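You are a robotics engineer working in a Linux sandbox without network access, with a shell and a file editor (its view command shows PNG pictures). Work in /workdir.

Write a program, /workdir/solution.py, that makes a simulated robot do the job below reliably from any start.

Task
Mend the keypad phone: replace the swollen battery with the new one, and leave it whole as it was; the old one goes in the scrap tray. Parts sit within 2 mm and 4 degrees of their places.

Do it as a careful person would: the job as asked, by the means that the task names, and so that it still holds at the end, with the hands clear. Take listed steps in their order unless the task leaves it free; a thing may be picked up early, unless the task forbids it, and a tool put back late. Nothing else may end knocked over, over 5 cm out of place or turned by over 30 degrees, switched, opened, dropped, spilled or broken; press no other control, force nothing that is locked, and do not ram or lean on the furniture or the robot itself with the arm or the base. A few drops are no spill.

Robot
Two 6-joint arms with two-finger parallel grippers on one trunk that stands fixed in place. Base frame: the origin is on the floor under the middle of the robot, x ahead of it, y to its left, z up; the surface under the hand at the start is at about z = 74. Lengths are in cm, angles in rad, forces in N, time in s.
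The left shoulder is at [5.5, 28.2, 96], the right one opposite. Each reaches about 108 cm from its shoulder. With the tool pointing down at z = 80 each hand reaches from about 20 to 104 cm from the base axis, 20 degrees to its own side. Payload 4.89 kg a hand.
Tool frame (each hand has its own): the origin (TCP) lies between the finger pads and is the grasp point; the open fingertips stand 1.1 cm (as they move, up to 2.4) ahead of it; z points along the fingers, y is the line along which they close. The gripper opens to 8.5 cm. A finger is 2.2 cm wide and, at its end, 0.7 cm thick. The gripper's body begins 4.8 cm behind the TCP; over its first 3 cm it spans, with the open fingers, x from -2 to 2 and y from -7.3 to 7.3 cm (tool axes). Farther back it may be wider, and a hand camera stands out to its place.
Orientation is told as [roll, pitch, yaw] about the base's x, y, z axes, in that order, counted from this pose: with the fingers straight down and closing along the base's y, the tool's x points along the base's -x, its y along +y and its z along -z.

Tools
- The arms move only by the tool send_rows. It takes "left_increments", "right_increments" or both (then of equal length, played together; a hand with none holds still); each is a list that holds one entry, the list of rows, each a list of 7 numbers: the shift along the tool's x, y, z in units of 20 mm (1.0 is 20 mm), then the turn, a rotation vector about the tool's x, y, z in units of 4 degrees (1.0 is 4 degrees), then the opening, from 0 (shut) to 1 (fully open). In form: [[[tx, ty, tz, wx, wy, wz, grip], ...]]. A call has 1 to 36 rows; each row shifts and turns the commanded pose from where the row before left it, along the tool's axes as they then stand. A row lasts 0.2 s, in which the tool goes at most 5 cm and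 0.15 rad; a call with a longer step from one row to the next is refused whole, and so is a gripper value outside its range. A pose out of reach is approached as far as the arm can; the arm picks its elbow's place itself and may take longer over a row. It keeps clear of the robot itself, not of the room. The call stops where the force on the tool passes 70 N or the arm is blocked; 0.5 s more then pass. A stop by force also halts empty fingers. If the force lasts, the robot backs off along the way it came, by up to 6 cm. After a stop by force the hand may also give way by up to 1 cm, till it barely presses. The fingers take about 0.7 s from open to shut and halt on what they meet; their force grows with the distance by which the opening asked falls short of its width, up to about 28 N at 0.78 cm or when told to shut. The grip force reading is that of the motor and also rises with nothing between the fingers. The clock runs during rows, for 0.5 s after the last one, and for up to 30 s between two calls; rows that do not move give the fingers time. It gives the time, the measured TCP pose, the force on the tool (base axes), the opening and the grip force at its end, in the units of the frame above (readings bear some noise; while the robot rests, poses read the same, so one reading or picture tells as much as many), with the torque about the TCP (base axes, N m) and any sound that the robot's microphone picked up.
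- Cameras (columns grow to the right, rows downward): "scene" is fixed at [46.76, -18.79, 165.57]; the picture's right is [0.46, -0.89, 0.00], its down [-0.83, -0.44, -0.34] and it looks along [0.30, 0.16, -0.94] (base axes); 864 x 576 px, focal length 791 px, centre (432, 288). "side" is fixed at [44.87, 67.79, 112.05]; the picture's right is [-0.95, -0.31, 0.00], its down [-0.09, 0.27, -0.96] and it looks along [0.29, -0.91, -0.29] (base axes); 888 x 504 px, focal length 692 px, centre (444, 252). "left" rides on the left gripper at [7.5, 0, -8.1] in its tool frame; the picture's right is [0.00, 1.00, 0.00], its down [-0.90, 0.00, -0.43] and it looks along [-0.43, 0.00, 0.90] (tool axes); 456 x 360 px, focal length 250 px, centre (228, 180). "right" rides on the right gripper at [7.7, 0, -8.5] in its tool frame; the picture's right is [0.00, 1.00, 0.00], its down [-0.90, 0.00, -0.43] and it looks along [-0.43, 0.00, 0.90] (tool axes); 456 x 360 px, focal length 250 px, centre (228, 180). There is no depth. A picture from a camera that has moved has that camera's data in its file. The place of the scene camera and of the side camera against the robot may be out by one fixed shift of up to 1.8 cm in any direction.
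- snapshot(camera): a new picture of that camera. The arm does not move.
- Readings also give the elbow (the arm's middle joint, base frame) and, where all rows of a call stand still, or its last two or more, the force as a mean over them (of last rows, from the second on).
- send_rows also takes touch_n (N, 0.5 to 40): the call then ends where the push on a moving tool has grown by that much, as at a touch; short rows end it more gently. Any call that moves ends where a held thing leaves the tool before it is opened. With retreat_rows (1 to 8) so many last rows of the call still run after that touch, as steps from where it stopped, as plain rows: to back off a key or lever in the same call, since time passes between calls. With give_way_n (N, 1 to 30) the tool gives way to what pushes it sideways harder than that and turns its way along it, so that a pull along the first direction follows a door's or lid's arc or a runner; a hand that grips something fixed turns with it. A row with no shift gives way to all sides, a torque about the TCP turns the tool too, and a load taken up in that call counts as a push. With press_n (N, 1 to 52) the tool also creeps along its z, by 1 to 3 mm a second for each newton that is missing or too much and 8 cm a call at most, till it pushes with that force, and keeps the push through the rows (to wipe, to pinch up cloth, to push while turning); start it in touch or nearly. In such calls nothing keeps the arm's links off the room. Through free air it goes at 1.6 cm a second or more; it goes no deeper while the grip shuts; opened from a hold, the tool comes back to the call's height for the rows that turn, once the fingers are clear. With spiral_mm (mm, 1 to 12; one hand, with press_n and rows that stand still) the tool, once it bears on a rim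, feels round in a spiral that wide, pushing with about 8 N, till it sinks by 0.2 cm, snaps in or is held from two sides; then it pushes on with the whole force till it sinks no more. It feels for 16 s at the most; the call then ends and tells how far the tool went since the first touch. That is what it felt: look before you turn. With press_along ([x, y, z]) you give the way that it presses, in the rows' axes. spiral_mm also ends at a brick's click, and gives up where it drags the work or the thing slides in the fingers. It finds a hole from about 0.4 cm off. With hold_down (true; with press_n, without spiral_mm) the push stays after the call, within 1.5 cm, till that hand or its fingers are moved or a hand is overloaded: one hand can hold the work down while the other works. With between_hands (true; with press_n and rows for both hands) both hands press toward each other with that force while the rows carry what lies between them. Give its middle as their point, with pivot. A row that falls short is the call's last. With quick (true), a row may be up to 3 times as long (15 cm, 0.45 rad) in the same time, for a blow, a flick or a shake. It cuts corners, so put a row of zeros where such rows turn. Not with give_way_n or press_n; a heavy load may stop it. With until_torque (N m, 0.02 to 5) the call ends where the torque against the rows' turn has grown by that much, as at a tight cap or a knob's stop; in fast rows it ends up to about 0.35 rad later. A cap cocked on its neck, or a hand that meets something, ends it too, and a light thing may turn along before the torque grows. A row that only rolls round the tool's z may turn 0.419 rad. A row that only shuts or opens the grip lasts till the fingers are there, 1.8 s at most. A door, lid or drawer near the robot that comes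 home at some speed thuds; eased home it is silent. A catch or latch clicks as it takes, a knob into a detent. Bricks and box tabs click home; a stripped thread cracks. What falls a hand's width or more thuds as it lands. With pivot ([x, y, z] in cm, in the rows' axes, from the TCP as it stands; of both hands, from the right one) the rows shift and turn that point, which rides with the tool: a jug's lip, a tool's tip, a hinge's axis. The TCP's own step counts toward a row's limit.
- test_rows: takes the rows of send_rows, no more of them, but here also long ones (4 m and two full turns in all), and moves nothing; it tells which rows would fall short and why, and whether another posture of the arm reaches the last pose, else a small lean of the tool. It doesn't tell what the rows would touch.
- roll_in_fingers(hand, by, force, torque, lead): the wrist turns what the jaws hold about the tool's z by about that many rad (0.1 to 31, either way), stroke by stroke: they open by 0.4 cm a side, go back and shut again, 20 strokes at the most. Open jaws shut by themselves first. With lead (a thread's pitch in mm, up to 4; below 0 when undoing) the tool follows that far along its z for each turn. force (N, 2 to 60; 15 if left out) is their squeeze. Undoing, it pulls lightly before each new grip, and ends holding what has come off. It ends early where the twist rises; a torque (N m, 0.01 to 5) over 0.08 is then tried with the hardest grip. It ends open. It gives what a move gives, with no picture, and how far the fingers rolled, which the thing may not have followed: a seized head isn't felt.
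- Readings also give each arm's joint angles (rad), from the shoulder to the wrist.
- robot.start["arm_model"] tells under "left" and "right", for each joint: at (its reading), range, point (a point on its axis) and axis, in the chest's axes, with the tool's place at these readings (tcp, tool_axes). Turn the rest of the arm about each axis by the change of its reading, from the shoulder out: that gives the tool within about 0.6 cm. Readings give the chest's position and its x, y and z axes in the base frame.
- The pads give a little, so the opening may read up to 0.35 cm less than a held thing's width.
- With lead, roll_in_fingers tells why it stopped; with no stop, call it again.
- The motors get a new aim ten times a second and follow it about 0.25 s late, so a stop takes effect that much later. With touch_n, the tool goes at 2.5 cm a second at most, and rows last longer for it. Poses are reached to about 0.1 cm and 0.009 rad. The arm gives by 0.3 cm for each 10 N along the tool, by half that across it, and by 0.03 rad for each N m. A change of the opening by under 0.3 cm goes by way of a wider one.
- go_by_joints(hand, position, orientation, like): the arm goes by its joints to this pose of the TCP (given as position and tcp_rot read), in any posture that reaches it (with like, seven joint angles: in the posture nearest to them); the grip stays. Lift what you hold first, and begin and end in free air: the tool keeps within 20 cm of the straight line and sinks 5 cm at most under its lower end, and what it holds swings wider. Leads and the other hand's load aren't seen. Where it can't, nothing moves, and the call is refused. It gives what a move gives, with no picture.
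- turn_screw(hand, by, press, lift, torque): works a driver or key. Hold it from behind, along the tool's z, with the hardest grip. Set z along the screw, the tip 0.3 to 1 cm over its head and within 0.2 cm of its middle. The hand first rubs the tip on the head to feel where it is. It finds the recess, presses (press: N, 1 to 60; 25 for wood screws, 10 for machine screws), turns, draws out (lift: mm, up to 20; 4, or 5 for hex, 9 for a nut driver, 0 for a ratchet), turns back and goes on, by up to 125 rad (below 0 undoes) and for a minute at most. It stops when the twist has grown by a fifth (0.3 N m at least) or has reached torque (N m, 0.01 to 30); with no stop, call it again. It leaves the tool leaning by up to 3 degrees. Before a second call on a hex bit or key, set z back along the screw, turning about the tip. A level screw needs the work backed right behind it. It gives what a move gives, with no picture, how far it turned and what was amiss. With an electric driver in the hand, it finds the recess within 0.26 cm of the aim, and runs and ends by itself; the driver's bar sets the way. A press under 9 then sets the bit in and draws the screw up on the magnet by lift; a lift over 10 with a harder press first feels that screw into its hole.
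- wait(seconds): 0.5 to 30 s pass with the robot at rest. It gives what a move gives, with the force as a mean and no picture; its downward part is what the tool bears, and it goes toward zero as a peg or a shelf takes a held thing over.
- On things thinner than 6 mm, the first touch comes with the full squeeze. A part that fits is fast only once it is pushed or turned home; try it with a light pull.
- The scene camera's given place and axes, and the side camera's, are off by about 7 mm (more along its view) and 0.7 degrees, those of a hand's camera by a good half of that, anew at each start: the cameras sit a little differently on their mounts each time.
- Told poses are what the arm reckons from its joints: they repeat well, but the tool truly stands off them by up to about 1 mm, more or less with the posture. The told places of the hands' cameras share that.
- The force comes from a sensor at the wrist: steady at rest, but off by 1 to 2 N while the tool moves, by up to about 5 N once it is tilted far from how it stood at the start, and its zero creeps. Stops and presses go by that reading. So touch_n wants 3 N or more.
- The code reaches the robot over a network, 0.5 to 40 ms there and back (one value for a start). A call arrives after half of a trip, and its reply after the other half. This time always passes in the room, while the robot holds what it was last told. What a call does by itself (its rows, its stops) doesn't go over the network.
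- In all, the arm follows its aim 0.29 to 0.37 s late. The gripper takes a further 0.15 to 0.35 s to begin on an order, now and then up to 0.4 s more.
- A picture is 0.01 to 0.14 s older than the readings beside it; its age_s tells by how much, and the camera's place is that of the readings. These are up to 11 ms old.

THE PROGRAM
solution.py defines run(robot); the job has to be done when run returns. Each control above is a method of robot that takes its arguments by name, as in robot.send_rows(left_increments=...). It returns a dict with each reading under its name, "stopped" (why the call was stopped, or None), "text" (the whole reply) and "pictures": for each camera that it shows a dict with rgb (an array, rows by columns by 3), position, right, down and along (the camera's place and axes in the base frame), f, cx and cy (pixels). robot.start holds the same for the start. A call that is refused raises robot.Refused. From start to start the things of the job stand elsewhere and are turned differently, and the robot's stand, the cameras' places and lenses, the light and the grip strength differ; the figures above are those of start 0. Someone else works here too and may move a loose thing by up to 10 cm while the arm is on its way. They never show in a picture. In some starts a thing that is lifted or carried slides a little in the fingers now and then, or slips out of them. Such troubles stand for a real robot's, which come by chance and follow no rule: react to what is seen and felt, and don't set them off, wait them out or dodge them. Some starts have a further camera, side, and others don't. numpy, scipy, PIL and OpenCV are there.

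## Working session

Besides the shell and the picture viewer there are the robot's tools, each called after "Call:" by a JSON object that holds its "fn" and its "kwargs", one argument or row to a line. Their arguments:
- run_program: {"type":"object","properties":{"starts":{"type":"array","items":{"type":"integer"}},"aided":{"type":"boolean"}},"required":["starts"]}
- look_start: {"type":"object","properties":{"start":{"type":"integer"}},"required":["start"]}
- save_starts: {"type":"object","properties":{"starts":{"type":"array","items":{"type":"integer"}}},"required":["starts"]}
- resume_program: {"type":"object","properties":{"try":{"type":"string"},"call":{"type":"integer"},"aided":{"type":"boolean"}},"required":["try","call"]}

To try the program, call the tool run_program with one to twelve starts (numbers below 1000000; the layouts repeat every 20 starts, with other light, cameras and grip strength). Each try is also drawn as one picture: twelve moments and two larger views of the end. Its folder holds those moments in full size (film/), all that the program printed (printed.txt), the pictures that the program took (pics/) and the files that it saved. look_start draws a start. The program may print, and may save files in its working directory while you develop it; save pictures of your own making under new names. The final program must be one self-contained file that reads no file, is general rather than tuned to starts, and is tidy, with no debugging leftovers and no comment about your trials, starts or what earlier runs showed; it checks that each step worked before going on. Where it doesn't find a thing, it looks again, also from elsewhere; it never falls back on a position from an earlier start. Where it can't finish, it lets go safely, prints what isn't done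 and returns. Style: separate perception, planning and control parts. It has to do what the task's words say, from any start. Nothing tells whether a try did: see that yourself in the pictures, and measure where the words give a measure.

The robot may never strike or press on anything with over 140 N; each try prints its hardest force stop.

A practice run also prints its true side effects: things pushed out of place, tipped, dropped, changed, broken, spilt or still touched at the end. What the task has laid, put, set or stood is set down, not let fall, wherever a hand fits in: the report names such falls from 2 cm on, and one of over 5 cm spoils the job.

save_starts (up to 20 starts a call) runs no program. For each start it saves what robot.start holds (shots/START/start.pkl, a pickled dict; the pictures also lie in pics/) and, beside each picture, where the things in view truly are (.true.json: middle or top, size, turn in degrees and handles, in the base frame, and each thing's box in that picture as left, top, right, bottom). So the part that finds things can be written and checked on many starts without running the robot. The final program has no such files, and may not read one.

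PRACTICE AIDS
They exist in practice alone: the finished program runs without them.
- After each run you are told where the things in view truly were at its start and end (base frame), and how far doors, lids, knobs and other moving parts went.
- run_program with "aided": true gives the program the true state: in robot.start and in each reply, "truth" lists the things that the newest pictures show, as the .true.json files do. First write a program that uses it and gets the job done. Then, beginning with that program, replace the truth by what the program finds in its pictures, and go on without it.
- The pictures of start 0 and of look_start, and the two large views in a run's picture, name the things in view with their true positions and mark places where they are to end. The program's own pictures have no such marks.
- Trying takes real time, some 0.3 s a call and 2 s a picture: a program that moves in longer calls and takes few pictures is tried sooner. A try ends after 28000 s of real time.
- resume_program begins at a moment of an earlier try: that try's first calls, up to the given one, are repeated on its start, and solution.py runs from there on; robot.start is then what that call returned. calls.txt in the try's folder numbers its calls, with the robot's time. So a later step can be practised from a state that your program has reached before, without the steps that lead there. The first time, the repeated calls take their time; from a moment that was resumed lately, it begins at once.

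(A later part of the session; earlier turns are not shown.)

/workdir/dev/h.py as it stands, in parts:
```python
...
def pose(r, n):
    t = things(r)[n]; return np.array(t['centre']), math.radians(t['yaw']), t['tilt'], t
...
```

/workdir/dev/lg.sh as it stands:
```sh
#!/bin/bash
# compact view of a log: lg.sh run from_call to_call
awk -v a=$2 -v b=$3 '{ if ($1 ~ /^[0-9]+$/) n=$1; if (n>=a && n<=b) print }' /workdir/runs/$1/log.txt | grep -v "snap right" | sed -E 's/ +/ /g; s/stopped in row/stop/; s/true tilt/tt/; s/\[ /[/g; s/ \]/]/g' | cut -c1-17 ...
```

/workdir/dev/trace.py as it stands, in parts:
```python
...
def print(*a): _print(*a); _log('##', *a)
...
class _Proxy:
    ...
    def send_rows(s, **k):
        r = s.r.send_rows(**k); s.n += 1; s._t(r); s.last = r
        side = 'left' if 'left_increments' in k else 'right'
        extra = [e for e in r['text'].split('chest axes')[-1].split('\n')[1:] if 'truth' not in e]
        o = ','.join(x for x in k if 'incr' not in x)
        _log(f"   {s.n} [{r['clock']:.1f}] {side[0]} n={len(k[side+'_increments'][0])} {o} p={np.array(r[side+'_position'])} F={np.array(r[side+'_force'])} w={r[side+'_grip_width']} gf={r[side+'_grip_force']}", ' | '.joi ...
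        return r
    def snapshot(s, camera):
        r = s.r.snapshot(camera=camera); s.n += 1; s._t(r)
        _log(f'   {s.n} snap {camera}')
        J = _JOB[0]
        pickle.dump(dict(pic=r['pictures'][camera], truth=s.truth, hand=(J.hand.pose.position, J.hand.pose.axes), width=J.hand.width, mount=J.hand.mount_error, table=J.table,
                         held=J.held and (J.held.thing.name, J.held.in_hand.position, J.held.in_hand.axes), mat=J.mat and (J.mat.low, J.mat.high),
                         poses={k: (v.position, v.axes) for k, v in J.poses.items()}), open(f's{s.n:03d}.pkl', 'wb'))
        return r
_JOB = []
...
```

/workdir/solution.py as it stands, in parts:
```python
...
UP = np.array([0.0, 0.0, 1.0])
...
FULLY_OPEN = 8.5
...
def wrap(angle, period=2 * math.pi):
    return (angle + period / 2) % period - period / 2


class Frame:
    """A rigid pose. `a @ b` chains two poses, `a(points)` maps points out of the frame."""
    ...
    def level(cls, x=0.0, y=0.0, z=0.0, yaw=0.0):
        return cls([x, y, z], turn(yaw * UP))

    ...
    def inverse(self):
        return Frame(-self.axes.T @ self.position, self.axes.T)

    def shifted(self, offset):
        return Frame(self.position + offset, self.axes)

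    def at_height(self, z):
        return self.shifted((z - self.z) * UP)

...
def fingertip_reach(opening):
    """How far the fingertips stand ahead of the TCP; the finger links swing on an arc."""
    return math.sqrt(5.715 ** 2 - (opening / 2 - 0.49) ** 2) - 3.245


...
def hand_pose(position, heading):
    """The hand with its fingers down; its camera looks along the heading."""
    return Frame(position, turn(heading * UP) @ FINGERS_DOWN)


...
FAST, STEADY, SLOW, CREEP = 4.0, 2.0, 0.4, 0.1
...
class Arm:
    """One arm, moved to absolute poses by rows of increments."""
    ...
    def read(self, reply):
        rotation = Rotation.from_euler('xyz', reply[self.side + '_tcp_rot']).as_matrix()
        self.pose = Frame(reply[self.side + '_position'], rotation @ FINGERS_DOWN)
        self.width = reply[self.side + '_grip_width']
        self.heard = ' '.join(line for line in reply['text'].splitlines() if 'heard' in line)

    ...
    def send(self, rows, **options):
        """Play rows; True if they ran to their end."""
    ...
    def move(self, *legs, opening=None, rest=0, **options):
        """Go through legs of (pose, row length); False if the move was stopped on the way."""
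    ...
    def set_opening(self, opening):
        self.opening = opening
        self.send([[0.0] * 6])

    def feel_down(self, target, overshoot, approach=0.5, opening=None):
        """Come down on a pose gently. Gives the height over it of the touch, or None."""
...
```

```bash
cd /workdir; grep -n "##" runs/052_start3/log.txt; dev/lg.sh 052_start3 68 116
```

```text
159:## Trying again: the seal slipped from the fingers.
212:## Stopped at fitting the seal: the seal is nowhere to be seen.
213:## Not done: fitting the seal; fitting the back cover.
 68 [121.1] r n=1 p=[68.07 -4.8 77.31] F=[-0.5 -1.3 1.] w=5.64 gf=36.7 
 69 [124.1] r n=12 p=[74.26 -21.49 79.06] F=[-0.4 -0.1 -0.5] w=5.64 gf=36.6 
 find scrap tray: [72.43 -21.85 73.98] yaw 0.7 tilt 0.0 ERR [-0.15 -0.07 -0.02] +0.7 tt 0 q=[1.0]
lower
 71 [125.2] r n=2 p=[72.5 -21.84 79.05] F=[0.5 -1.1 0.] w=5.64 gf=36.2 
 72 [128.4] r n=16 touch_n p=[72.49 -21.85 76.52] F=[-0.3 -1. 1.2] w=5.64 gf=36.2 stop 13 TOUCH
 -> lower 0.009931483440652755 
 73 [129.7] r n=1 p=[72.49 -21.85 76.52] F=[-0.4 -0.9 0.8] w=6.6 gf=0.1 
 74 [130.9] r n=3 p=[72.45 -21.86 80.98] F=[0.2 -1. -0.3] w=6.6 gf=0.1 
scrap_old_battery
 75 [132.5] r n=2 p=[72.45 -21.86 80.98] F=[0.4 -0.9 -0.6] w=8.49 gf=0.0 
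 find old battery: [72.42 -21.75 74.38] yaw 90.8 tilt 0.0 ERR [0.15 -0.02 -0.02] +0.8 tt 0 q=[1.0]
 find scrap tray: [72.41 -21.82 73.98] yaw 0.7 tilt 0.0 ERR [-0.18 -0.09 -0.02] +0.7 tt 0 q=[1.0]
fit new battery
 77 [136.2] r n=15 p=[62.87 11.23 80.9] F=[0.9 -1.2 0.5] w=8.49 gf=0.1 
 find new battery: [62.77 10.72 75.28] yaw -70.5 tilt 0.0 ERR [-0.16 -0.08 -0.02] +0.5 tt 0 q=[0.93, 0.93, 0.93, 0.93, 0.93]
take new battery
 79 [139.0] r n=10 touch_n p=[62.82 10.73 77.76] F=[-0.4 -0.9 1.3] w=5.01 gf=0.0 
 80 [141.0] r n=1 p=[62.83 10.74 77.78] F=[-0.5 -1.1 0.9] w=3.6 gf=35.9 
insert new battery
 81 [143.6] r n=10 p=[69.98 -1.07 79.33] F=[-0.4 -0.9 0.6] w=3.6 gf=36.3 
 held[-0.07 -0.03 0.] new battery: [69.99 -0.99 76.82] yaw -115.0 tilt 0.1 ERR [-0.18 -0.1 -0.08] +1.0 tt 0 q=[0.88, 0.88, 0.88, 0.88, 0.88]
 find phone: [73.21 -0.3 73.98] yaw -116.1 tilt 0.0 ERR [-0.19 -0.16 -0.02] +0.9 tt 0 q=[1.0]
 83 [145.5] r n=5 p=[75.06 3.46 79.4] F=[0.2 -1.3 0.6] w=3.6 gf=36.4 
 held[0.03 0.03 -0.] new battery: [75.09 3.51 76.9] yaw -115.7 tilt 0.2 ERR [-0.18 -0.1 -0.] +0.3 tt 1 q=[0.88, 0.88, 0.88, 0.88, 0.88]
 find phone: [73.27 -0.38 73.98] yaw -116.0 tilt 0.0 ERR [-0.15 -0.07 -0.02] +1.0 tt 0 q=[1.0]
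lower
 85 [147.0] r n=4 p=[73.24 -0.36 79.38] F=[0.8 0.4 -0.3] w=3.6 gf=36.3 
 86 [150.1] r n=17 touch_n p=[73.31 -0.45 77.6] F=[-0.6 -0.9 0.9] w=3.6 gf=36.7 stop 13 TOUCH
 -> lower 0.11989690836838918 
 87 [151.3] r n=1 p=[73.31 -0.44 77.6] F=[-0.5 -1.4 1.] w=5.01 gf=0.1 
 88 [152.4] r n=2 p=[73.26 -0.45 81.] F=[0.4 -1.2 0.] w=5.01 gf=0.1 
fit new battery
 89 [154.0] r n=2 p=[73.31 -0.38 81.01] F=[0.3 -0.3 0.5] w=8.49 gf=0.1 
 find new battery: [73.29 -0.31 74.98] yaw -115.7 tilt 0.0 ERR [-0.16 -0.1 -0.02] +1.3 tt 2 q=[0.91, 0.91, 0.91, 0.91, 0.91]
 find phone: [73.22 -0.34 73.98] yaw -116.0 tilt 0.0 ERR [-0.17 -0.14 -0.02] +1.0 tt 0 q=[1.0]
fit seal
 91 [157.4] r n=13 p=[56.98 -2.31 80.95] F=[0.4 -0.7 0.2] w=8.49 gf=0.0 
 find seal: [56.94 -2.34 75.03] yaw 154.8 tilt 0.0 ERR [0.12 -0.12 0.03] +0.8 tt 0 q=[1.0]
take seal
 93 [160.1] r n=10 touch_n p=[56.89 -2.37 77.55] F=[-0.1 -0.6 0.8] w=5.49 gf=0.1 
 94 [161.5] r n=1 p=[56.88 -2.36 77.73] F=[-1. -1.8 5.2] w=2.07 gf=36.6 
insert seal
 95 [165.1] r n=15 p=[75.03 3.53 79.58] F=[-0.9 -2.6 0.9] w=0.27 gf=32.8 
## Trying again: the seal slipped from the fingers.
let_go
 96 [165.9] r n=1 p=[75.02 3.56 80.89] F=[0. -0.8 -0.1] w=0.24 gf=32.6 
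fit seal
 97 [167.0] r n=2 p=[75.11 3.59 81.] F=[0.1 -0.8 0.9] w=8.52 gf=0.2 
 find seal: None (true [72.4, 4.9, 79.7] -116.0 t4) q=[0.45, 0.44, 0.45, 0.58, 0.57, 0.59]
search seal
 99 [169.7] r n=9 p=[76.02 3.53 94.01] F=[-0.1 0.4 0.2] w=8.52 gf=0.1 
 find seal: None (true [76.2, 6.6, 92.7] -179.0 t4) q=[0.5, 0.5, 0.5, 0.5, 0.5, 0.5]
 101 [170.9] r n=2 p=[76. 3.55 94.] F=[-0.1 -0.8 0.5] w=8.52 gf=0.0 
 find seal: None (true [76.2, 6.6, 92.8] -180.0 t4) q=[0.5, 0.5, 0.5, 0.5, 0.5, 0.5]
 103 [174.0] r n=11 p=[74.99 3.57 94.04] F=[0.2 -0.5 0.1] w=8.52 gf=0.1 
 find seal: None (true [72.1, 4.4, 92.8] -105.0 t3) q=[0.5, 0.5, 0.5, 0.5, 0.5, 0.5]
 105 [177.0] r n=11 p=[59.97 3.55 94.07] F=[0.9 -1.2 0.5] w=8.52 gf=0.1 
 find seal: None (true [60.1, 6.6, 92.8] -179.0 t4) q=[0.49, 0.49, 0.5, 0.5, 0.5, 0.5]
 107 [179.1] r n=6 p=[59.96 -14.31 93.98] F=[0.7 -0.6 0.1] w=8.52 gf=0.1 
 find seal: None (true [60.1, -11.3, 92.7] -180.0 t3) q=[0.5, 0.5, 0.5, 0.5, 0.5, 0.5]
 109 [181.2] r n=6 p=[67.99 3.52 94.] F=[-0.5 -0.8 -0.1] w=8.52 gf=0.1 
 find seal: None (true [68.1, 6.5, 92.7] -180.0 t4) q=[0.49, 0.49, 0.49, 0.5, 0.5, 0.5]
 111 [183.3] r n=6 p=[68.08 -14.34 93.91] F=[0. -0.6 0.2] w=8.52 gf=0.1 
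 find seal: None (true [68.2, -11.3, 92.6] -179.0 t4) q=[0.5, 0.5, 0.5, 0.5, 0.5, 0.5]
 113 [185.3] r n=6 p=[76.01 3.59 94.07] F=[0.1 -1.5 0.7] w=8.52 gf=0.1 
 find seal: None (true [76.1, 6.5, 92.8] -179.0 t3) q=[0.5, 0.5, 0.5, 0.5, 0.5, 0.5]
 115 [187.4] r n=6 p=[76.02 -14.3 93.99] F=[-0.5 -1.2 0.3] w=8.52 gf=0.1 
 find seal: None (true [76.1, -11.3, 92.7] -180.0 t4) q=[0.5, 0.5, 0.5, 0.5, 0.5, 0.5]
```

View /workdir/runs/052_start3/film.png

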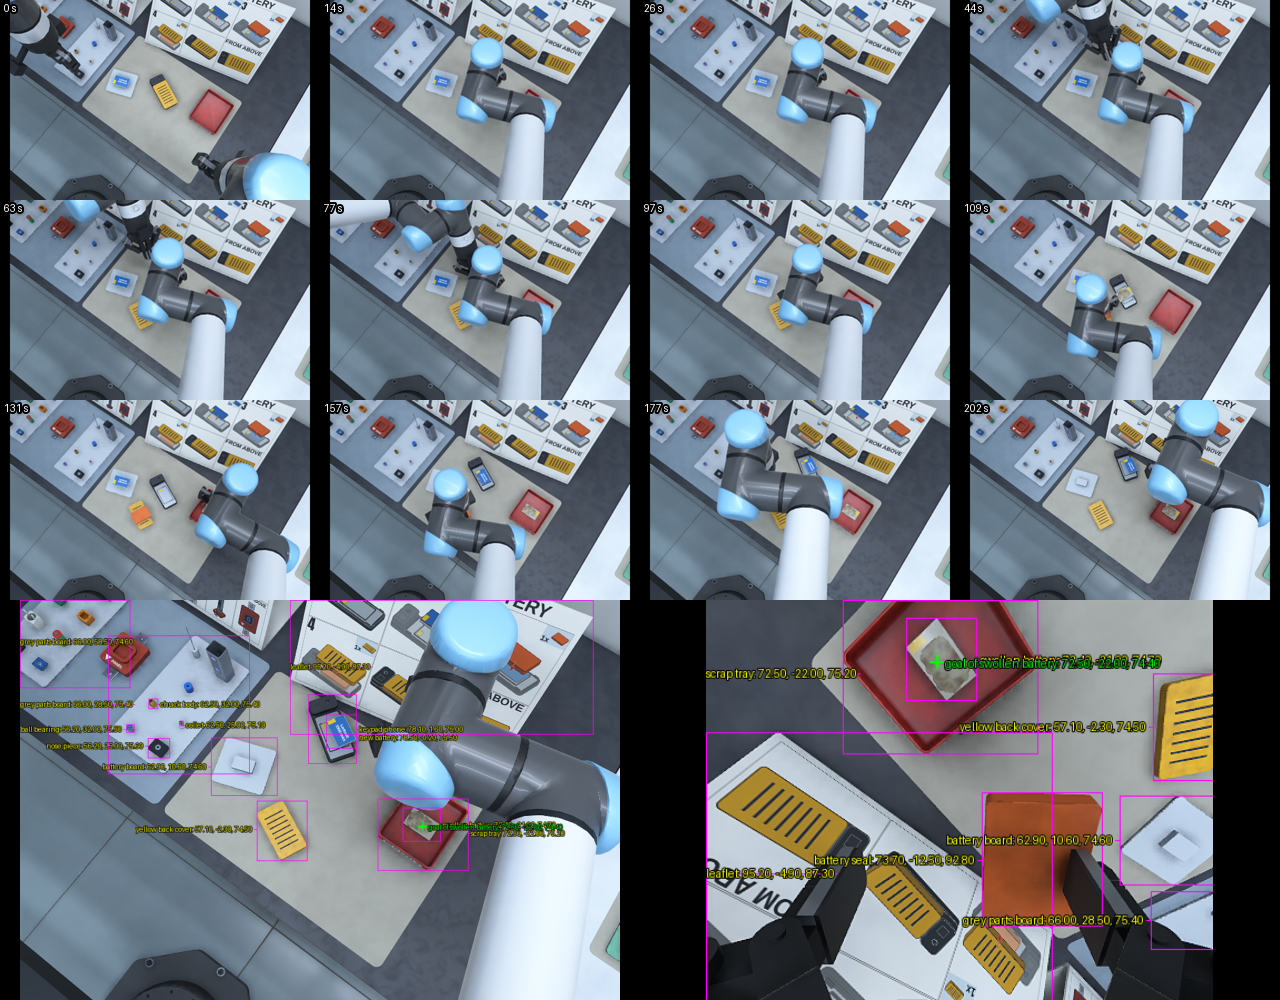

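```bash
cd /workdir && grep -n "^fit new\|##" runs/052_start15/log.txt | head; dev/lg.sh 052_start15 76 112
```

```text
123:fit new battery
133:## Trying again: the new battery slipped from the fingers.
136:fit new battery
146:## Trying again: the fingers did not shut on the new battery.
149:fit new battery
159:## Trying again: the fingers did not shut on the new battery.
162:fit new battery
183:fit new battery
264:## The phone has its new battery and is closed; the old one is in the scrap tray.
 find old battery: [62.47 -21.97 74.41] yaw 89.0 tilt 0.0 ERR [0.03 -0.07 0.01] -0.0 tt 0 q=[1.0]
 find scrap tray: [62.45 -21.97 74.01] yaw -0.5 tilt 0.0 ERR [-0.03 -0.05 0.01] -0.5 tt 0 q=[0.96]
fit new battery
 77 [139.7] r n=9 p=[63.79 8.68 80.97] F=[0.5 0.7 0.1] w=8.48 gf=0.1 
 find new battery: [63.6 9.17 75.31] yaw -122.6 tilt 0.0 ERR [-0.06 -0.04 0.01] -0.6 tt 0 q=[0.93, 0.93, 0.93, 0.93, 0.93]
take new battery
 79 [142.5] r n=10 touch_n p=[63.53 9.19 77.86] F=[0.7 0.3 -0.1] w=5.0 gf=0.1 
 80 [144.6] r n=1 p=[63.53 9.19 77.88] F=[0.2 0.3 0.5] w=3.59 gf=35.1 
insert new battery
 81 [146.8] r n=12 p=[62.23 -0.06 79.52] F=[0.6 0.3 0.5] w=0.0 gf=27.4 stop 9 the held thing left the tool; the commanded pose is now the measured one
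 82 [147.7] r n=1 p=[62.22 0.03 79.51] F=[0.2 0.4 0.2] w=0.0 gf=27.5 
## Trying again: the new battery slipped from the fingers.
let_go
 83 [148.5] r n=1 p=[62.2 0.02 80.98] F=[0.5 0.2 -0.3] w=0.0 gf=27.3 
fit new battery
 84 [150.2] r n=2 p=[62.24 0.12 81.02] F=[1. 0.8 0.] w=8.53 gf=0.2 
 find new battery: [62.26 1.35 74.56] yaw -144.3 tilt 4.1 ERR [0.14 -0.04 0.56] -0.3 tt 5 q=[0.52, 0.52, 0.48, 0.52, 0.52, 0.11, 0.15, 0.15, 0.11, 0.0, 0.93]
 86 [151.5] r n=2 p=[62.26 1.36 81.02] F=[0.6 0. -0.1] w=8.53 gf=0.0 
 find new battery: [62.3 1.39 74.51] yaw -144.2 tilt 4.5 ERR [0.09 -0.05 0.51] -0.2 tt 5 q=[0.57, 0.57, 0.59, 0.57, 0.57, 0.6, 0.57, 0.6, 0.59, 0.6, 0.93]
take new battery
 88 [154.6] r n=11 touch_n p=[62.2 1.28 77.08] F=[0.9 0.6 0.3] w=5.0 gf=0.0 
 89 [156.4] r n=1 p=[62.2 1.31 77.34] F=[-1.7 1.5 5.5] w=0.0 gf=24.7 
## Trying again: the fingers did not shut on the new battery.
let_go
 90 [157.4] r n=2 p=[62.27 1.14 78.35] F=[1.4 0.6 -1.1] w=0.0 gf=25.5 stop 2 the held thing left the tool; the commanded pose is now the measured one
fit new battery
 91 [158.9] r n=4 p=[62.2 1.42 81.07] F=[0.3 0.8 -0.4] w=8.53 gf=0.0 
 find new battery: [63.62 0.28 74.45] yaw -132.7 tilt 5.0 ERR [0.07 -0.05 0.45] -0.7 tt 5 q=[0.56, 0.56, 0.56, 0.56, 0.56, 0.93]
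 93 [160.3] r n=3 p=[63.61 0.34 81.04] F=[-0.2 0.9 0.] w=8.53 gf=0.1 
 find new battery: [63.61 0.24 74.53] yaw -132.6 tilt 4.5 ERR [0.1 -0.03 0.53] -0.6 tt 5 q=[0.51, 0.51, 0.54, 0.51, 0.51, 0.52, 0.51, 0.54, 0.54, 0.54, 0.93]
take new battery
 95 [163.3] r n=11 touch_n p=[63.48 0.11 77.05] F=[0.1 0.6 0.4] w=5.05 gf=0.1 
 96 [165.0] r n=1 p=[63.46 0.11 77.14] F=[0.1 0.2 2.6] w=0.0 gf=24.7 
## Trying again: the fingers did not shut on the new battery.
let_go
 97 [165.9] r n=2 p=[63.52 0.09 77.97] F=[0.8 0.3 -0.3] w=0.0 gf=24.3 stop 2 the held thing left the tool; the commanded pose is now the measured one
fit new battery
 98 [167.4] r n=4 p=[63.47 0.18 80.99] F=[0.3 0.2 -0.7] w=8.53 gf=0.0 
 find new battery: [65.01 -0.55 74.01] yaw -132.4 tilt 0.0 ERR [-0.05 -0.03 0.01] -0.4 tt 0 q=[0.93, 0.93, 0.93, 0.93, 0.93]
 100 [168.6] r n=2 p=[65.02 -0.59 80.95] F=[-0.1 0.6 0.] w=8.53 gf=0.2 
 find new battery: [65.01 -0.51 74.01] yaw -132.2 tilt 0.0 ERR [-0.07 -0.05 0.01] -0.2 tt 0 q=[0.93, 0.93, 0.93, 0.93, 0.93]
take new battery
 102 [171.9] r n=13 touch_n p=[64.95 -0.47 76.48] F=[0.2 0.4 0.1] w=5.05 gf=0.0 
 103 [173.4] r n=1 p=[64.95 -0.48 76.48] F=[0.6 0.4 0.5] w=3.59 gf=34.8 
insert new battery
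 104 [175.9] r n=9 p=[60.92 -8.58 79.37] F=[0.2 0.7 -0.1] w=3.59 gf=34.4 
 held[0.05 -0.02 0.] new battery: [60.87 -8.57 76.9] yaw -160.0 tilt 0.3 ERR [0.02 -0.04 -0.] +0.0 tt 0 q=[0.88, 0.88, 0.88, 0.88, 0.88]
 find phone: [56.9 -10.1 74.01] yaw -159.6 tilt 0.0 ERR [-0.04 -0.1 0.01] -0.6 tt 0 q=[1.0]
lower
 106 [177.5] r n=4 p=[57.02 -10.1 79.34] F=[0.9 1. -0.4] w=3.59 gf=34.4 
 107 [180.6] r n=17 touch_n p=[56.92 -10.09 77.6] F=[0.6 0.5 0.] w=3.59 gf=34.6 stop 13 TOUCH
 -> lower 0.12007445066501532 
 108 [181.8] r n=1 p=[56.93 -10.09 77.6] F=[0.5 0.8 0.1] w=5.0 gf=0.0 
 109 [182.9] r n=2 p=[56.92 -10.13 81.01] F=[1. 0.6 -0.2] w=5.0 gf=0.0 
fit new battery
 110 [184.0] r n=2 p=[56.93 -10.11 81.02] F=[0.3 0.8 -0.2] w=8.48 gf=0.1 
 find new battery: [56.93 -10.1 75.01] yaw -159.7 tilt 0.0 ERR [-0.03 0.01 0.01] -0.7 tt 2 q=[0.93, 0.91, 0.93, 0.93, 0.93]
 find phone: [56.92 -10.14 74.01] yaw -159.6 tilt 0.0 ERR [-0.05 -0.05 0.01] -0.6 tt 0 q=[1.0]
fit seal
 112 [187.4] r n=13 p=[51.74 -1.05 80.99] F=[0.6 0. 0.1] w=8.48 gf=0.2 
```

```bash
cd /workdir && ls runs/052_start3/ runs/052_start3/pics | tr '\n' ' ' | cut -c1-1500; cat dev/mont.py
```

```text
runs/052_start3/: calls.txt film film.png log.txt pics printed.txt s002.pkl s004.pkl s008.pkl s010.pkl s012.pkl s014.pkl s016.pkl s019.pkl s032.pkl s034.pkl s037.pkl s048.pkl s055.pkl s064.pkl s066.pkl s070.pkl s076.pkl s078.pkl s082.pkl s084.pkl s090.pkl s092.pkl s098.pkl s100.pkl s102.pkl s104.pkl s106.pkl s108.pkl s110.pkl s112.pkl s114.pkl s116.pkl s118.pkl s120.pkl s122.pkl s124.pkl s126.pkl s128.pkl solution.py  runs/052_start3/pics: 000_left.json 000_left.png 000_right.json 000_right.png 000_scene.json 000_scene.png 000_side.json 000_side.png 002_scene.json 002_scene.png 004_right.json 004_right.png 010_right.json 010_right.png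 012_right.json 012_right.png 015_right.json 015_right.png 017_right.json 017_right.png 020_right.json 020_right.png 024_right.json 024_right.png 041_right.json 041_right.png 043_right.json 043_right.png 047_right.json 047_right.png 061_right.json 061_right.png 070_right.json 070_right.png 081_right.json 081_right.png 084_right.json 084_right.png 089_right.json 089_right.png 096_right.json 096_right.png 098_right.json 098_right.png 103_right.json 103_right.png 105_right.json 105_right.png 112_right.json 112_right.png 115_right.json 115_right.png 122_right.json 122_right.png 124_right.json 124_right.png 126_right.json 126_right.png 128_right.json 128_right.png 131_right.json 131_right.png 133_right.json 133_right.png 135_right.json 135_right.png 137_right.json 137_right.png 139_right.json 139_right.png 142_right.json 142_right.png 144_right.json 1
import sys, cv2, numpy as np
# usage: mont.py out scale cols files...
out, sc, cols = sys.argv[1], float(sys.argv[2]), int(sys.argv[3])
ims=[cv2.imread(f) for f in sys.argv[4:]]
ims=[cv2.resize(i,None,fx=sc,fy=sc,interpolation=cv2.INTER_CUBIC if sc>1 else cv2.INTER_AREA) for i in ims]
h=max(i.shape[0] for i in ims); w=max(i.shape[1] for i in ims)
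rows=(len(ims)+cols-1)//cols
M=np.zeros((rows*h,cols*w,3),np.uint8)
for k,i in enumerate(ims):
    M[k//cols*h:k//cols*h+i.shape[0],k%cols*w:k%cols*w+i.shape[1]]=i
    cv2.putText(M,'/'.join(sys.argv[4+k].split('/')[-2:]),(k%cols*w+3,k//cols*h+14),0,0.45,(0,0,255),1)
cv2.imwrite(out,M)
```

```bash
cd /workdir && for r in 052_start15 052_start2 052_start9 048_start19 048_start6; do echo == $r; awk '/^fit seal/{f=1} f' runs/$r/log.txt | grep -A7 "^take seal" | grep -v snap | head -7 | sed -E 's/ +/ /g' | cut -c1-150; done; sed -n '112,124p' runs/052_start3/calls.txt | cut -c1-200
```

```text
== 052_start15
take seal
 114 [190.3] r n=10 touch_n p=[51.64 -1.14 77.53] F=[0.5 0.4 0.6] w=5.48 gf=0.0 
 115 [192.7] r n=1 p=[51.63 -1.14 77.63] F=[0.3 0.3 3.3] w=2.08 gf=32.6 
insert seal
 116 [196.3] r n=15 p=[60.89 -8.74 79.48] F=[ 0.2 0.4 -0.3] w=2.08 gf=33.0 
 held[-0.01 -0.05 0. ] seal: [60.89 -8.69 76.91] yaw -159.6 tilt 0.2 ERR [ 0.01 -0.02 0.01] +0.4 true tilt 0 q=[1.0]
 find phone: [ 56.92 -10.11 74.01] yaw -159.6 tilt 0.0 ERR [-0.06 -0.08 0.01] -0.6 true tilt 0 q=[1.0]
== 052_start2
take seal
 132 [244.7] r n=10 touch_n p=[62.73 6.33 77.54] F=[0. 0.4 0.3] w=5.52 gf=0.1 
 133 [246.1] r n=1 p=[62.73 6.34 77.66] F=[ 0.4 -0.1 3. ] w=2.12 gf=26.5 
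insert seal
 134 [249.8] r n=15 p=[75.22 5.52 79.47] F=[-0.2 0.2 0.1] w=2.12 gf=25.7 
 held[0.01 0.07 0. ] seal: [75.26 5.45 76.88] yaw -121.0 tilt 0.1 ERR [-0.07 0.02 0.08] +0.0 true tilt 0 q=[1.0]
 find phone: [73.09 1.79 74.02] yaw -120.4 tilt 0.0 ERR [-0.14 0.02 0.02] -0.4 true tilt 0 q=[1.0]
== 052_start9
take seal
 125 [230.9] r n=10 touch_n p=[64.32 -1.62 77.54] F=[-0.2 -0.5 0.1] w=5.53 gf=0.1 
 126 [233.1] r n=1 p=[64.32 -1.57 77.68] F=[-2.1 -0.8 5.6] w=2.04 gf=36.7 
insert seal
 127 [236.8] r n=15 p=[64.9 17.1 79.46] F=[-0.2 -0.4 -0.3] w=2.04 gf=37.1 
 held[-0.11 -0.07 0. ] seal: [64.83 17.23 76.79] yaw -88.6 tilt 0.3 ERR [-0.03 -0.07 -0.01] +0.4 true tilt 0 q=[1.0]
 find phone: [65.06 12.79 73.97] yaw -88.4 tilt 0.0 ERR [-0.09 0.01 -0.03] -0.4 true tilt 0 q=[1.0]
== 048_start19
take seal
 119 [219.5] r n=10 touch_n p=[ 49.9 -21.93 77.6 ] F=[-0.1 0.1 -0.6] w=5.52 gf=0.1 
 120 [221.1] r n=1 p=[ 49.92 -21.95 77.76] F=[-1.4 -1.2 5.2] w=2.04 gf=39.7 
insert seal
 121 [224.7] r n=15 p=[65.74 -9.55 79.56] F=[-0.7 -0.2 -0.3] w=2.04 gf=39.9 
 held[-0.02 -0.11 0. ] seal: [65.67 -9.47 76.83] yaw -141.9 tilt 0.2 ERR [ 0.08 -0.1 0.03] +1.1 true tilt 0 q=[1.0]
 find phone: [ 62.33 -12.13 73.99] yaw -143.2 tilt 0.0 ERR [-0.02 -0.12 -0.01] -0.2 true tilt 0 q=[1.0]
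== 048_start6
take seal
 111 [190.0] r n=10 touch_n p=[48.22 -7.35 77.58] F=[-0.3 0.2 0.8] w=5.49 gf=0.0 
 112 [192.0] r n=1 p=[48.28 -7.33 77.67] F=[0.8 0.2 2.7] w=2.08 gf=33.6 
insert seal
 113 [195.4] r n=14 p=[64.52 -0.8 79.49] F=[-0.6 0.3 0.3] w=2.08 gf=33.1 
 held[-0.07 -0.05 0. ] seal: [64.57 -0.73 76.87] yaw -151.2 tilt 0.3 ERR [-0.01 -0.08 -0.03] -0.2 true tilt 0 q=[1.0]
 find phone: [60.79 -2.86 74.01] yaw -150.4 tilt 0.0 ERR [ 0.07 -0.09 0.01] -0.4 true tilt 0 q=[1.0]
112 183.3 s snapshot
113 185.3 s send_rows
114 185.3 s snapshot
115 187.4 s send_rows
116 187.4 s snapshot
117 189.8 s send_rows
118 189.8 s snapshot
119 191.9 s send_rows
120 191.9 s snapshot
121 194.0 s send_rows
122 194.0 s snapshot
123 196.1 s send_rows
124 196.1 s snapshot
```

```bash
cd /workdir && cat > dev/gbase.py <<'EOF'

def setup(robot, opening):
    global r, h
    r = _Proxy(robot); h = Arm(r, 'right'); _JOB[:] = [type('J',(),dict(hand=h, table=74, held=None, mat=None, poses={}, robot=r))]
    h.opening = opening
def S(tag):
    r.snapshot(camera='right')
    t = r.truth.get('battery seal'); b = r.truth.get('keypad phone')
    print(tag, 't', round(r.last['clock'],1), 'p', h.pose.position, 'w', h.width, 'gf', r.last['right_grip_force'], 'F', r.last['right_force'], 'seal', t and (h.pose.inverse()(t['centre']), t['foot_top_z'], t['size'], t['yaw'], t['tilt']), 'ph', b and b['centre'], h.heard)
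    return t and Frame.level(*t['centre'][:2], t['foot_top_z'][0], math.radians(t['yaw']))
def raw(*steps):
    """steps: (target, opening) one row each"""
    rows = []
    for target, opening in steps:
        rows.append([*map(float, h.rows(h.aim, target, 5.0)[0]), opening/FULLY_OPEN]); h.aim = target; h.opening = opening
    h.read(r.send_rows(right_increments=[rows]))
EOF
cat > dev/g3.py <<'EOF'
def run(robot):
    setup(robot, 0.0)
    S('start')
    a = h.aim.at_height(79.5); b = hand_pose([75.03,3.53,79.5], math.radians(64))
    h.move((a, 1.0)); S('up')
    rows = h.rows(a, b, STEADY)
    for k in range(0, len(rows), 2):
        ok = h.send(rows[k:k+2]); S(f'leg {k} {ok}')
EOF
cat src/*.py dev/trace.py dev/gbase.py dev/g3.py > solution.py
```

```text
(no output)
```

Call:
{"fn": "resume_program", "kwargs": {
  "try": "052_start3",
  "call": 94,
  "aided": true
}}

```text
start 3: the program ran to its end; ended at 169 s after 15 calls; force stops 0; side effects: kp seal is still touched; picture: runs/053_start3/film.png
truly, at the start (base frame, cm): keypad phone middle [68.8, -3.9, 75.0], turned -117.0 degrees; new battery middle [62.9, 10.6, 75.6], turned -71.0 degrees; yellow back cover middle [68.1, -5.1, 75.5], turned -117.0 degrees; scrap top [72.5, -22.0, 74.4], turned -90.0 degrees; nose piece middle [56.2, 25.0, 75.6], turned -90.0 degrees; collet middle [62.5, 25.0, 75.1], turned -90.0 degrees; ball bearing middle [56.2, 32.0, 75.5], turned -90.0 degrees; battery board middle [62.9, 10.6, 74.6], turned -71.0 degrees; chuck body middle [62.5, 32.0, 75.4], turned -90.0 degrees; grey parts board middle [66.0, 28.5, 75.4], turned -90.0 degrees; tool housing middle [75.5, 25.0, 79.0], turned -90.0 degrees; knurled chuck nut middle [69.0, 28.5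, 75.3], turned -90.0 degrees; winding rod middle [75.6, 31.9, 79.2], turned -90.0 degrees; scrap tray middle [72.5, -22.0, 75.2], turned -90.0 degrees
truly, at the end (base frame, cm): keypad phone middle [80.5, 3.6, 75.0], turned -104.0 degrees; new battery middle [80.2, 2.2, 75.3], turned -104.0 degrees; battery seal middle [75.9, 3.2, 76.3], turned -116.0 degrees; yellow back cover middle [73.9, 1.1, 74.6], turned -93.0 degrees; swollen battery middle [72.4, -21.9, 74.7], turned 90.0 degrees; scrap top [72.5, -22.0, 74.4], turned -90.0 degrees; battery board middle [62.9, 10.6, 74.6], turned -71.0 degrees; tool housing middle [75.5, 25.0, 79.0], turned -90.0 degrees; leaflet middle [96.1, -4.7, 87.3], turned -82.0 degrees; collet middle [62.5, 25.0, 75.1], turned -90.0 degrees; knurled chuck nut middle [69.0, 28.5, 75.3], turned -90.0 degrees; scrap tray middle [72.5, -22.0, 75.2], turned -90.0 degrees; grey parts board middle [66.0, 28.5, 75.4], turned -90.0 degrees; winding rod middle [75.6, 31.9, 79.2], turned -90.0 degrees; nose piece middle [56.2, 25.0, 75.6], turned -90.0 degrees; chuck body middle [62.5, 32.0, 75.4], turned -90.0 degrees
start t 161.5 p [56.9  -2.35 77.73] w 2.07 gf 37.3 F [-1.0, -1.8, 5.2] seal (array([-0.11, -0.01,  2.23]), [75.0, 76.0], [6.3, 4.3, 0.9], 155.0, 1) ph [73.9, 0.7, 75.0] 
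up t 162.6 p [56.89 -2.35 79.29] w 1.56 gf 16.8 F [-0.1, -0.5, 0.3] seal (array([-0.15, -0.54,  2.79]), [75.6, 77.4], [6.3, 4.3, 0.9], 155.0, 12) ph [73.9, 0.7, 75.0] 
leg 0 True t 163.6 p [59.92 -1.32 79.34] w 0.27 gf 32.5 F [0.1, -0.7, 0.1] seal (array([-0.15, -0.87,  3.04]), [75.1, 77.5], [6.3, 4.3, 0.9], 170.0, 21) ph [73.9, 0.7, 75.0] 
leg 2 True t 164.6 p [62.9  -0.38 79.4 ] w 0.15 gf 29.5 F [-1.5, -1.6, 4.0] seal (array([-0.14, -0.93,  3.1 ]), [75.0, 77.6], [6.3, 4.3, 0.9], -175.0, 25) ph [73.9, 0.7, 75.0] 
leg 4 True t 165.7 p [65.92  0.62 79.36] w 0.15 gf 29.6 F [-1.4, -1.8, 2.9] seal (array([-0.16, -1.02,  3.06]), [75.0, 77.6], [6.3, 4.3, 0.9], -160.0, 24) ph [73.9, 0.7, 75.0] 
leg 6 True t 166.7 p [68.92  1.61 79.36] w 0.15 gf 30.1 F [-1.5, -1.1, 3.7] seal (array([-0.12, -1.05,  3.06]), [75.0, 77.6], [6.3, 4.3, 0.9], -146.0, 24) ph [75.5, 1.3, 75.0] 
leg 8 True t 167.9 p [71.96  2.59 79.38] w 0.15 gf 29.9 F [-1.7, -1.7, 3.9] seal (array([-0.12, -1.03,  3.08]), [75.0, 77.6], [6.3, 4.3, 0.9], -131.0, 24) ph [78.2, 2.7, 75.0] 
leg 10 True t 168.9 p [74.96  3.58 79.38] w 0.15 gf 29.5 F [-3.2, -2.1, 3.1] seal (array([-0.1 , -1.01,  3.08]), [75.0, 77.6], [6.3, 4.3, 0.9], -116.0, 24) ph [80.5, 3.6, 75.0]
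```

```bash
cd /workdir && dev/lg.sh 052_start2 76 125 | grep -v "find\|held\[" | cut -c1-140; cat > dev/g3.py <<'EOF'
def trial(op, hold=3):
    h.move((h.aim.at_height(81), STEADY), opening=8.5)
    r.snapshot(camera='right'); t = r.truth['battery seal']
    seal = Frame.level(*t['centre'][:2], 75.03, math.radians(t['yaw']))
    target = min((seal @ Frame.level(yaw=y) @ hand_pose((0.1+fingertip_reach(max(op,2.1)))*UP, math.pi) for y in (0, math.pi)), key=lambda p: abs(wrap(p.yaw-h.aim.yaw)))
    h.move((target.at_height(81), STEADY), opening=5.5); h.move((target, SLOW))
    h.set_opening(op); S(f'op {op} grip')
    h.move((target.shifted(1.8*UP), 1.0)); S('  up')
    h.send([[0.]*6]*15); S('  3s')
    h.send([[0.]*6]*15); S('  6s')
    h.feel_down(target, 0.2); h.set_opening(8.5); h.move((h.aim.at_height(81), STEADY)); S('  left')
def run(robot):
    setup(robot, 5.5)
    for op in (3.4, 3.4, 2.6, 1.7, 3.8): trial(op)
EOF
cat src/*.py dev/trace.py dev/gbase.py dev/g3.py > solution.py
```

```text
fit new battery
 77 [142.8] r n=9 p=[73.58 17.28 81.12] F=[0.5 -0.2 -0.1] w=8.52 gf=0.1 
fetch new battery
let_go
 79 [147.4] r n=18 p=[49.91 -42.09 101.82] F=[0.4 0.2 0.5] w=8.52 gf=0.0 
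calibrate phone
 80 [151.5] l n=17 p=[73.03 1.65 81.03] F=[-0.1 0.5 -0.4] w=8.48 gf=0.0 
 81 snap left
 82 [153.1] l n=4 p=[68.17 7.65 84.] F=[0.3 -0.7 -0.1] w=8.48 gf=0.1 
 83 snap left
 84 [157.4] l n=18 p=[73.75 3.3 85.06] F=[0. -0.1 -0.1] w=8.48 gf=0.1 
 85 snap left
 86 [160.0] l n=9 p=[73.32 2.44 81.96] F=[0.2 0. 0.] w=8.48 gf=0.1 
 87 snap left
 CAL [1.0, 1.0, 1.0, 1.0] [-0.13 0.18 0.14 0.07 -0.28 0.52]
 88 [163.1] l n=11 p=[77.27 19.89 80.96] F=[0.8 -0.6 0.4] w=8.48 gf=0.1 
 89 snap left
take new battery
 90 [165.7] l n=9 touch_n p=[77.26 19.77 77.86] F=[0. 0.3 0.1] w=5.0 gf=0.0 
 91 [167.6] l n=1 p=[77.27 19.77 77.86] F=[0.5 -0.3 0.3] w=3.6 gf=25.7 
lower
 92 [169.5] l n=19 p=[74.61 15.01 79.37] F=[-0.2 0.1 -0.5] w=0.0 gf=15.4 stop 7 the held thing left the tool; the commanded pose is now the 
 93 [170.4] l n=1 p=[74.71 15.06 79.46] F=[0.6 -0.4 -0.2] w=0.0 gf=15.7 
let_go
 94 [171.3] l n=1 p=[74.68 15.08 81.14] F=[0.2 -0.2 -0.2] w=0.0 gf=15.3 
 95 [174.8] l n=14 p=[45.01 52. 102.01] F=[0.2 -0.2 0.2] w=0.0 gf=15.1 
## Trying again: the new battery slipped from the fingers.
let_go
fit new battery
 96 [179.1] r n=18 p=[74.76 15.01 80.92] F=[0.5 -0.3 0.4] w=8.52 gf=0.1 
search new battery
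 98 [181.8] r n=9 p=[73.56 11.68 93.94] F=[0.2 0.5 0.2] w=8.52 gf=0.0 
 100 [184.6] r n=10 p=[74.35 16.52 81.04] F=[0.6 0.1 0.4] w=8.52 gf=0.0 
search new battery
 102 [187.6] r n=10 p=[72.64 12.78 94.] F=[0.3 0. 0.3] w=8.52 gf=0.2 
 104 [190.5] r n=10 p=[74.27 16.6 81.03] F=[-0.1 -0.2 0.6] w=8.52 gf=0.1 
fetch new battery
let_go
 106 [195.1] r n=18 p=[49.96 -41.97 101.84] F=[0.3 0.4 0.3] w=8.52 gf=0.1 
 107 [198.6] l n=14 p=[74.47 16.73 81.12] F=[0.1 -0.1 -0.5] w=8.48 gf=0.1 
 108 snap left
take new battery
 109 [202.1] l n=12 touch_n p=[74.27 16.17 77.39] F=[0.3 0.3 0.2] w=5.0 gf=0.1 
 110 [203.8] l n=1 p=[74.23 16.06 77.68] F=[0.6 -0.5 0.6] w=0.0 gf=21.5 stop 1 the held thing left the tool; the commanded pose is now the m
let_go
 111 [204.9] l n=2 p=[74.31 16.04 81.04] F=[-0.1 0.6 -0.1] w=0.0 gf=21.2 
 112 [208.4] l n=14 p=[44.97 51.99 101.86] F=[0.1 -0.5 0.2] w=0.0 gf=21.2 
## Trying again: the fingers did not shut on the new battery.
let_go
fit new battery
 113 [212.7] r n=18 p=[74.25 16.66 81.04] F=[0.5 -0.1 0.3] w=8.52 gf=0.2 
take new battery
 115 [216.2] r n=13 touch_n p=[73.42 16.54 77.34] F=[0.7 1.2 1.3] w=5.0 gf=0.0 
 116 [218.0] r n=1 p=[73.48 16.45 77.75] F=[1.1 0.7 1.8] w=0.0 gf=21.4 stop 1 the held thing left the tool; the commanded pose is now the me
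## Trying again: the fingers did not shut on the new battery.
let_go
 117 [219.1] r n=2 p=[73.47 16.44 80.94] F=[0.3 0.7 0.8] w=0.0 gf=21.6 
fit new battery
 118 [220.5] r n=4 p=[73.68 17.17 80.98] F=[0.6 0. 0.] w=8.52 gf=0.1 
take new battery
 120 [224.1] r n=13 touch_n p=[72.75 17.66 77.09] F=[-0.3 0.3 0.4] w=5.0 gf=0.0 
 121 [226.2] r n=1 p=[72.75 17.67 77.11] F=[0. 0.6 -0.2] w=3.6 gf=26.1 
insert new battery
 122 [229.1] r n=11 p=[74.94 5.36 79.61] F=[0.2 0.4 -0.2] w=3.6 gf=25.6 
lower
 124 [230.7] r n=4 p=[73.1 1.78 79.54] F=[0.2 0.1 -0.2] w=3.6 gf=25.9 
 125 [234.3] r n=17 touch_n p=[73.03 1.82 77.64] F=[0.4 0.7 0.7] w=3.6 gf=25.4 stop 15 TOUCH
 -> lower 0.04232488325072836 
```

Call:
{"fn": "resume_program", "kwargs": {
  "try": "052_start3",
  "call": 93,
  "aided": true
}}

```text
start 3: the program ran to its end; ended at 259 s after 80 calls; force stops 0; side effects: none; picture: runs/054_start3/film.png
truly, at the start (base frame, cm): keypad phone middle [68.8, -3.9, 75.0], turned -117.0 degrees; new battery middle [62.9, 10.6, 75.6], turned -71.0 degrees; yellow back cover middle [68.1, -5.1, 75.5], turned -117.0 degrees; scrap top [72.5, -22.0, 74.4], turned -90.0 degrees; nose piece middle [56.2, 25.0, 75.6], turned -90.0 degrees; collet middle [62.5, 25.0, 75.1], turned -90.0 degrees; ball bearing middle [56.2, 32.0, 75.5], turned -90.0 degrees; battery board middle [62.9, 10.6, 74.6], turned -71.0 degrees; chuck body middle [62.5, 32.0, 75.4], turned -90.0 degrees; grey parts board middle [66.0, 28.5, 75.4], turned -90.0 degrees; tool housing middle [75.5, 25.0, 79.0], turned -90.0 degrees; knurled chuck nut middle [69.0, 28.5, 75.3], turned -90.0 degrees; winding rod middle [75.6, 31.9, 79.2], turned -90.0 degrees; scrap tray middle [72.5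, -22.0, 75.2], turned -90.0 degrees
truly, at the end (base frame, cm): keypad phone middle [73.9, 0.7, 75.0], turned -117.0 degrees; new battery middle [73.3, -0.5, 75.4], turned -117.0 degrees; battery seal middle [57.0, -2.4, 75.5], turned 155.0 degrees; yellow back cover middle [57.0, -2.5, 74.5], turned -117.0 degrees; swollen battery middle [72.4, -21.9, 74.7], turned 90.0 degrees; scrap top [72.5, -22.0, 74.4], turned -90.0 degrees; battery board middle [62.9, 10.6, 74.6], turned -71.0 degrees; scrap tray middle [72.5, -22.0, 75.2], turned -90.0 degrees; nose piece middle [56.2, 25.0, 75.6], turned -90.0 degrees; collet middle [62.5, 25.0, 75.1], turned -90.0 degrees; grey parts board middle [66.0, 28.5, 75.4], turned -90.0 degrees; tool housing middle [75.5, 25.0, 79.0], turned -90.0 degrees; knurled chuck nut middle [69.0, 28.5, 75.3], turned -90.0 degrees; ball bearing middle [56.2, 32.0, 75.5], turned -90.0 degrees; grey parts board middle [66.0, 58.5, 74.6], turned -90.0 degrees; chuck body middle [62.5, 32.0, 75.4], turned -90.0 degrees
 [57.03 -2.5  77.57] w 2.73 gf 4.3 F [0.0, -1.6, 3.4] seal (array([0.03, 0.01, 2.07]), [75.0, 75.9], [6.3, 4.3, 0.9], 154.0, 0) ph [73.9, 0.7, 75.0] 
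  up t 207.1 p [56.99 -2.5  79.29] w 2.73 gf 4.4 F [0.4, 0.1, 0.1] seal (array([ 0.08, -0.05,  2.39]), [76.4, 77.4], [6.3, 4.3, 0.9], 154.0, 1) ph [73.9, 0.7, 75.0] 
  3s t 210.7 p [56.99 -2.5  79.29] w 2.73 gf 4.2 F [0.0, -0.2, 0.4] seal (array([ 0.08, -0.04,  2.39]), [76.4, 77.4], [6.3, 4.3, 0.9], 154.0, 1) ph [73.9, 0.7, 75.0] 
  6s t 214.4 p [56.99 -2.5  79.29] w 2.73 gf 4.2 F [0.1, -0.6, 0.5] seal (array([ 0.08, -0.04,  2.39]), [76.4, 77.4], [6.3, 4.3, 0.9], 154.0, 1) ph [73.9, 0.7, 75.0] 
  left t 219.3 p [56.97 -2.48 81.02] w 8.52 gf 0.1 F [0.4, -1.3, -0.2] seal (array([-0.04, -0.03,  5.52]), [75.0, 75.9], [6.3, 4.3, 0.9], 154.0, 0) ph [73.9, 0.7, 75.0] 
op 1.7 grip t 226.2 p [56.99 -2.49 77.69] w 2.19 gf 17.4 F [-0.6, -1.7, 3.1] seal (array([ 0.  , -0.  ,  2.19]), [75.0, 75.9], [6.3, 4.3, 0.9], 154.0, 0) ph [73.9, 0.7, 75.0] 
  up t 227.3 p [57.01 -2.6  79.39] w 2.19 gf 17.1 F [0.6, -1.1, -0.1] seal (array([0.03, 0.  , 2.29]), [76.7, 77.6], [6.3, 4.3, 0.9], 154.0, 0) ph [73.9, 0.7, 75.0] 
  3s t 230.9 p [57.01 -2.6  79.38] w 2.19 gf 17.4 F [0.6, -1.2, 0.4] seal (array([0.02, 0.  , 2.28]), [76.7, 77.6], [6.3, 4.3, 0.9], 154.0, 0) ph [73.9, 0.7, 75.0] 
  6s t 234.6 p [57.01 -2.6  79.38] w 2.19 gf 17.5 F [0.9, -1.3, -0.1] seal (array([0.02, 0.  , 2.28]), [76.7, 77.6], [6.3, 4.3, 0.9], 154.0, 0) ph [73.9, 0.7, 75.0] 
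  left t 239.8 p [57.02 -2.43 80.95] w 8.52 gf 0.1 F [0.2, -1.4, 0.4] seal (array([0.05, 0.01, 5.45]), [75.0, 75.9], [6.3, 4.3, 0.9], 154.0, 0) ph [73.9, 0.7, 75.0] 
op 3.8 grip t 246.8 p [57.02 -2.42 77.4 ] w 3.87 gf 1.5 F [-0.3, -0.8, 0.9] seal (array([0.01, 0.01, 1.9 ]), [75.0, 75.9], [6.3, 4.3, 0.9], 154.0, 0) ph [73.9, 0.7, 75.0] 
  up t 247.8 p [57.02 -2.42 79.24] w 3.87 gf 1.0 F [-0.1, -1.2, 0.2] seal (array([0.01, 0.01, 2.34]), [76.4, 77.3], [6.3, 4.3, 0.9], 154.0, 0) ph [73.9, 0.7, 75.0] 
  3s t 251.5 p [57.02 -2.42 79.23] w 3.81 gf 0.0 F [0.5, -1.4, 0.1] seal (array([-0.01,  0.01,  3.73]), [75.0, 75.9], [6.3, 4.3, 0.9], 154.0, 0) ph [73.9, 0.7, 75.0] 
  6s t 255.1 p [57.02 -2.42 79.23] w 3.81 gf 0.1 F [0.3, -1.5, 0.5] seal (array([-0.01,  0.01,  3.73]), [75.0, 75.9], [6.3, 4.3, 0.9], 154.0, 0) ph [73.9, 0.7, 75.0] 
  left t 259.4 p [56.99 -2.42 81.  ] w 8.49 gf 0.1 F [0.3, -1.6, -0.1] seal (array([-0.04,  0.03,  5.5 ]), [75.0, 75.9], [6.3, 4.3, 0.9], 155.0, 0) ph [73.9, 0.7, 75.0]
```

```bash
cd /workdir && head -14 runs/054_start3/printed.txt | sed -E 's/ +/ /g; s/array//; s/\[6.3, 4.3, 0.9\], //; s/ph .*//'
```

```text
op 3.4 grip t 166.4 p [57.01 -2.51 77.56] w 3.48 gf 0.9 F [0.1, -1.0, 2.2] seal (([0.01, 0. , 2.06]), [75.0, 75.9], 154.0, 0) 
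 up t 167.5 p [57.03 -2.48 79.27] w 3.48 gf 1.0 F [-0.1, -0.7, 0.4] seal (([ 0.02, -0.04, 2.07]), [76.7, 77.6], 154.0, 0) 
 3s t 171.1 p [57.02 -2.47 79.26] w 3.48 gf 1.4 F [-0.2, -0.6, 0.7] seal (([ 0. , -0.04, 2.06]), [76.7, 77.6], 154.0, 0) 
 6s t 174.8 p [57.02 -2.47 79.26] w 3.48 gf 1.1 F [0.0, -0.5, 0.0] seal (([ 0. , -0.04, 2.06]), [76.7, 77.6], 154.0, 0) 
 left t 180.3 p [57. -2.47 81.02] w 8.52 gf 0.1 F [0.6, -1.2, -0.1] seal (([-0.04, -0.02, 5.52]), [75.0, 75.9], 154.0, 0) 
op 3.4 grip t 186.2 p [57.01 -2.45 77.54] w 3.48 gf 1.3 F [0.9, -1.5, 2.0] seal (([ 0.01, -0.05, 2.04]), [75.0, 75.9], 154.0, 0) 
 up t 187.3 p [57. -2.44 79.28] w 3.48 gf 1.6 F [0.2, -1.2, -0.1] seal (([-0.01, -0.06, 2.08]), [76.8, 77.7], 154.0, 0) 
 3s t 190.9 p [57. -2.44 79.26] w 3.48 gf 1.3 F [0.1, -1.1, 0.1] seal (([-0.01, -0.05, 2.06]), [76.7, 77.6], 154.0, 0) 
 6s t 194.6 p [57. -2.44 79.26] w 3.48 gf 1.3 F [-0.4, -1.5, 0.3] seal (([-0.01, -0.05, 2.06]), [76.7, 77.6], 154.0, 0) 
 left t 199.9 p [56.96 -2.57 81.04] w 8.49 gf 0.0 F [0.5, -0.8, 0.7] seal (([-0.01, 0.06, 5.54]), [75.0, 75.9], 154.0, 0) 
op 2.6 grip t 206.1 p [57.03 -2.5 77.57] w 2.73 gf 4.3 F [0.0, -1.6, 3.4] seal (([0.03, 0.01, 2.07]), [75.0, 75.9], 154.0, 0) 
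 up t 207.1 p [56.99 -2.5 79.29] w 2.73 gf 4.4 F [0.4, 0.1, 0.1] seal (([ 0.08, -0.05, 2.39]), [76.4, 77.4], 154.0, 1) 
 3s t 210.7 p [56.99 -2.5 79.29] w 2.73 gf 4.2 F [0.0, -0.2, 0.4] seal (([ 0.08, -0.04, 2.39]), [76.4, 77.4], 154.0, 1) 
 6s t 214.4 p [56.99 -2.5 79.29] w 2.73 gf 4.2 F [0.1, -0.6, 0.5] seal (([ 0.08, -0.04, 2.39]), [76.4, 77.4], 154.0, 1) 
```

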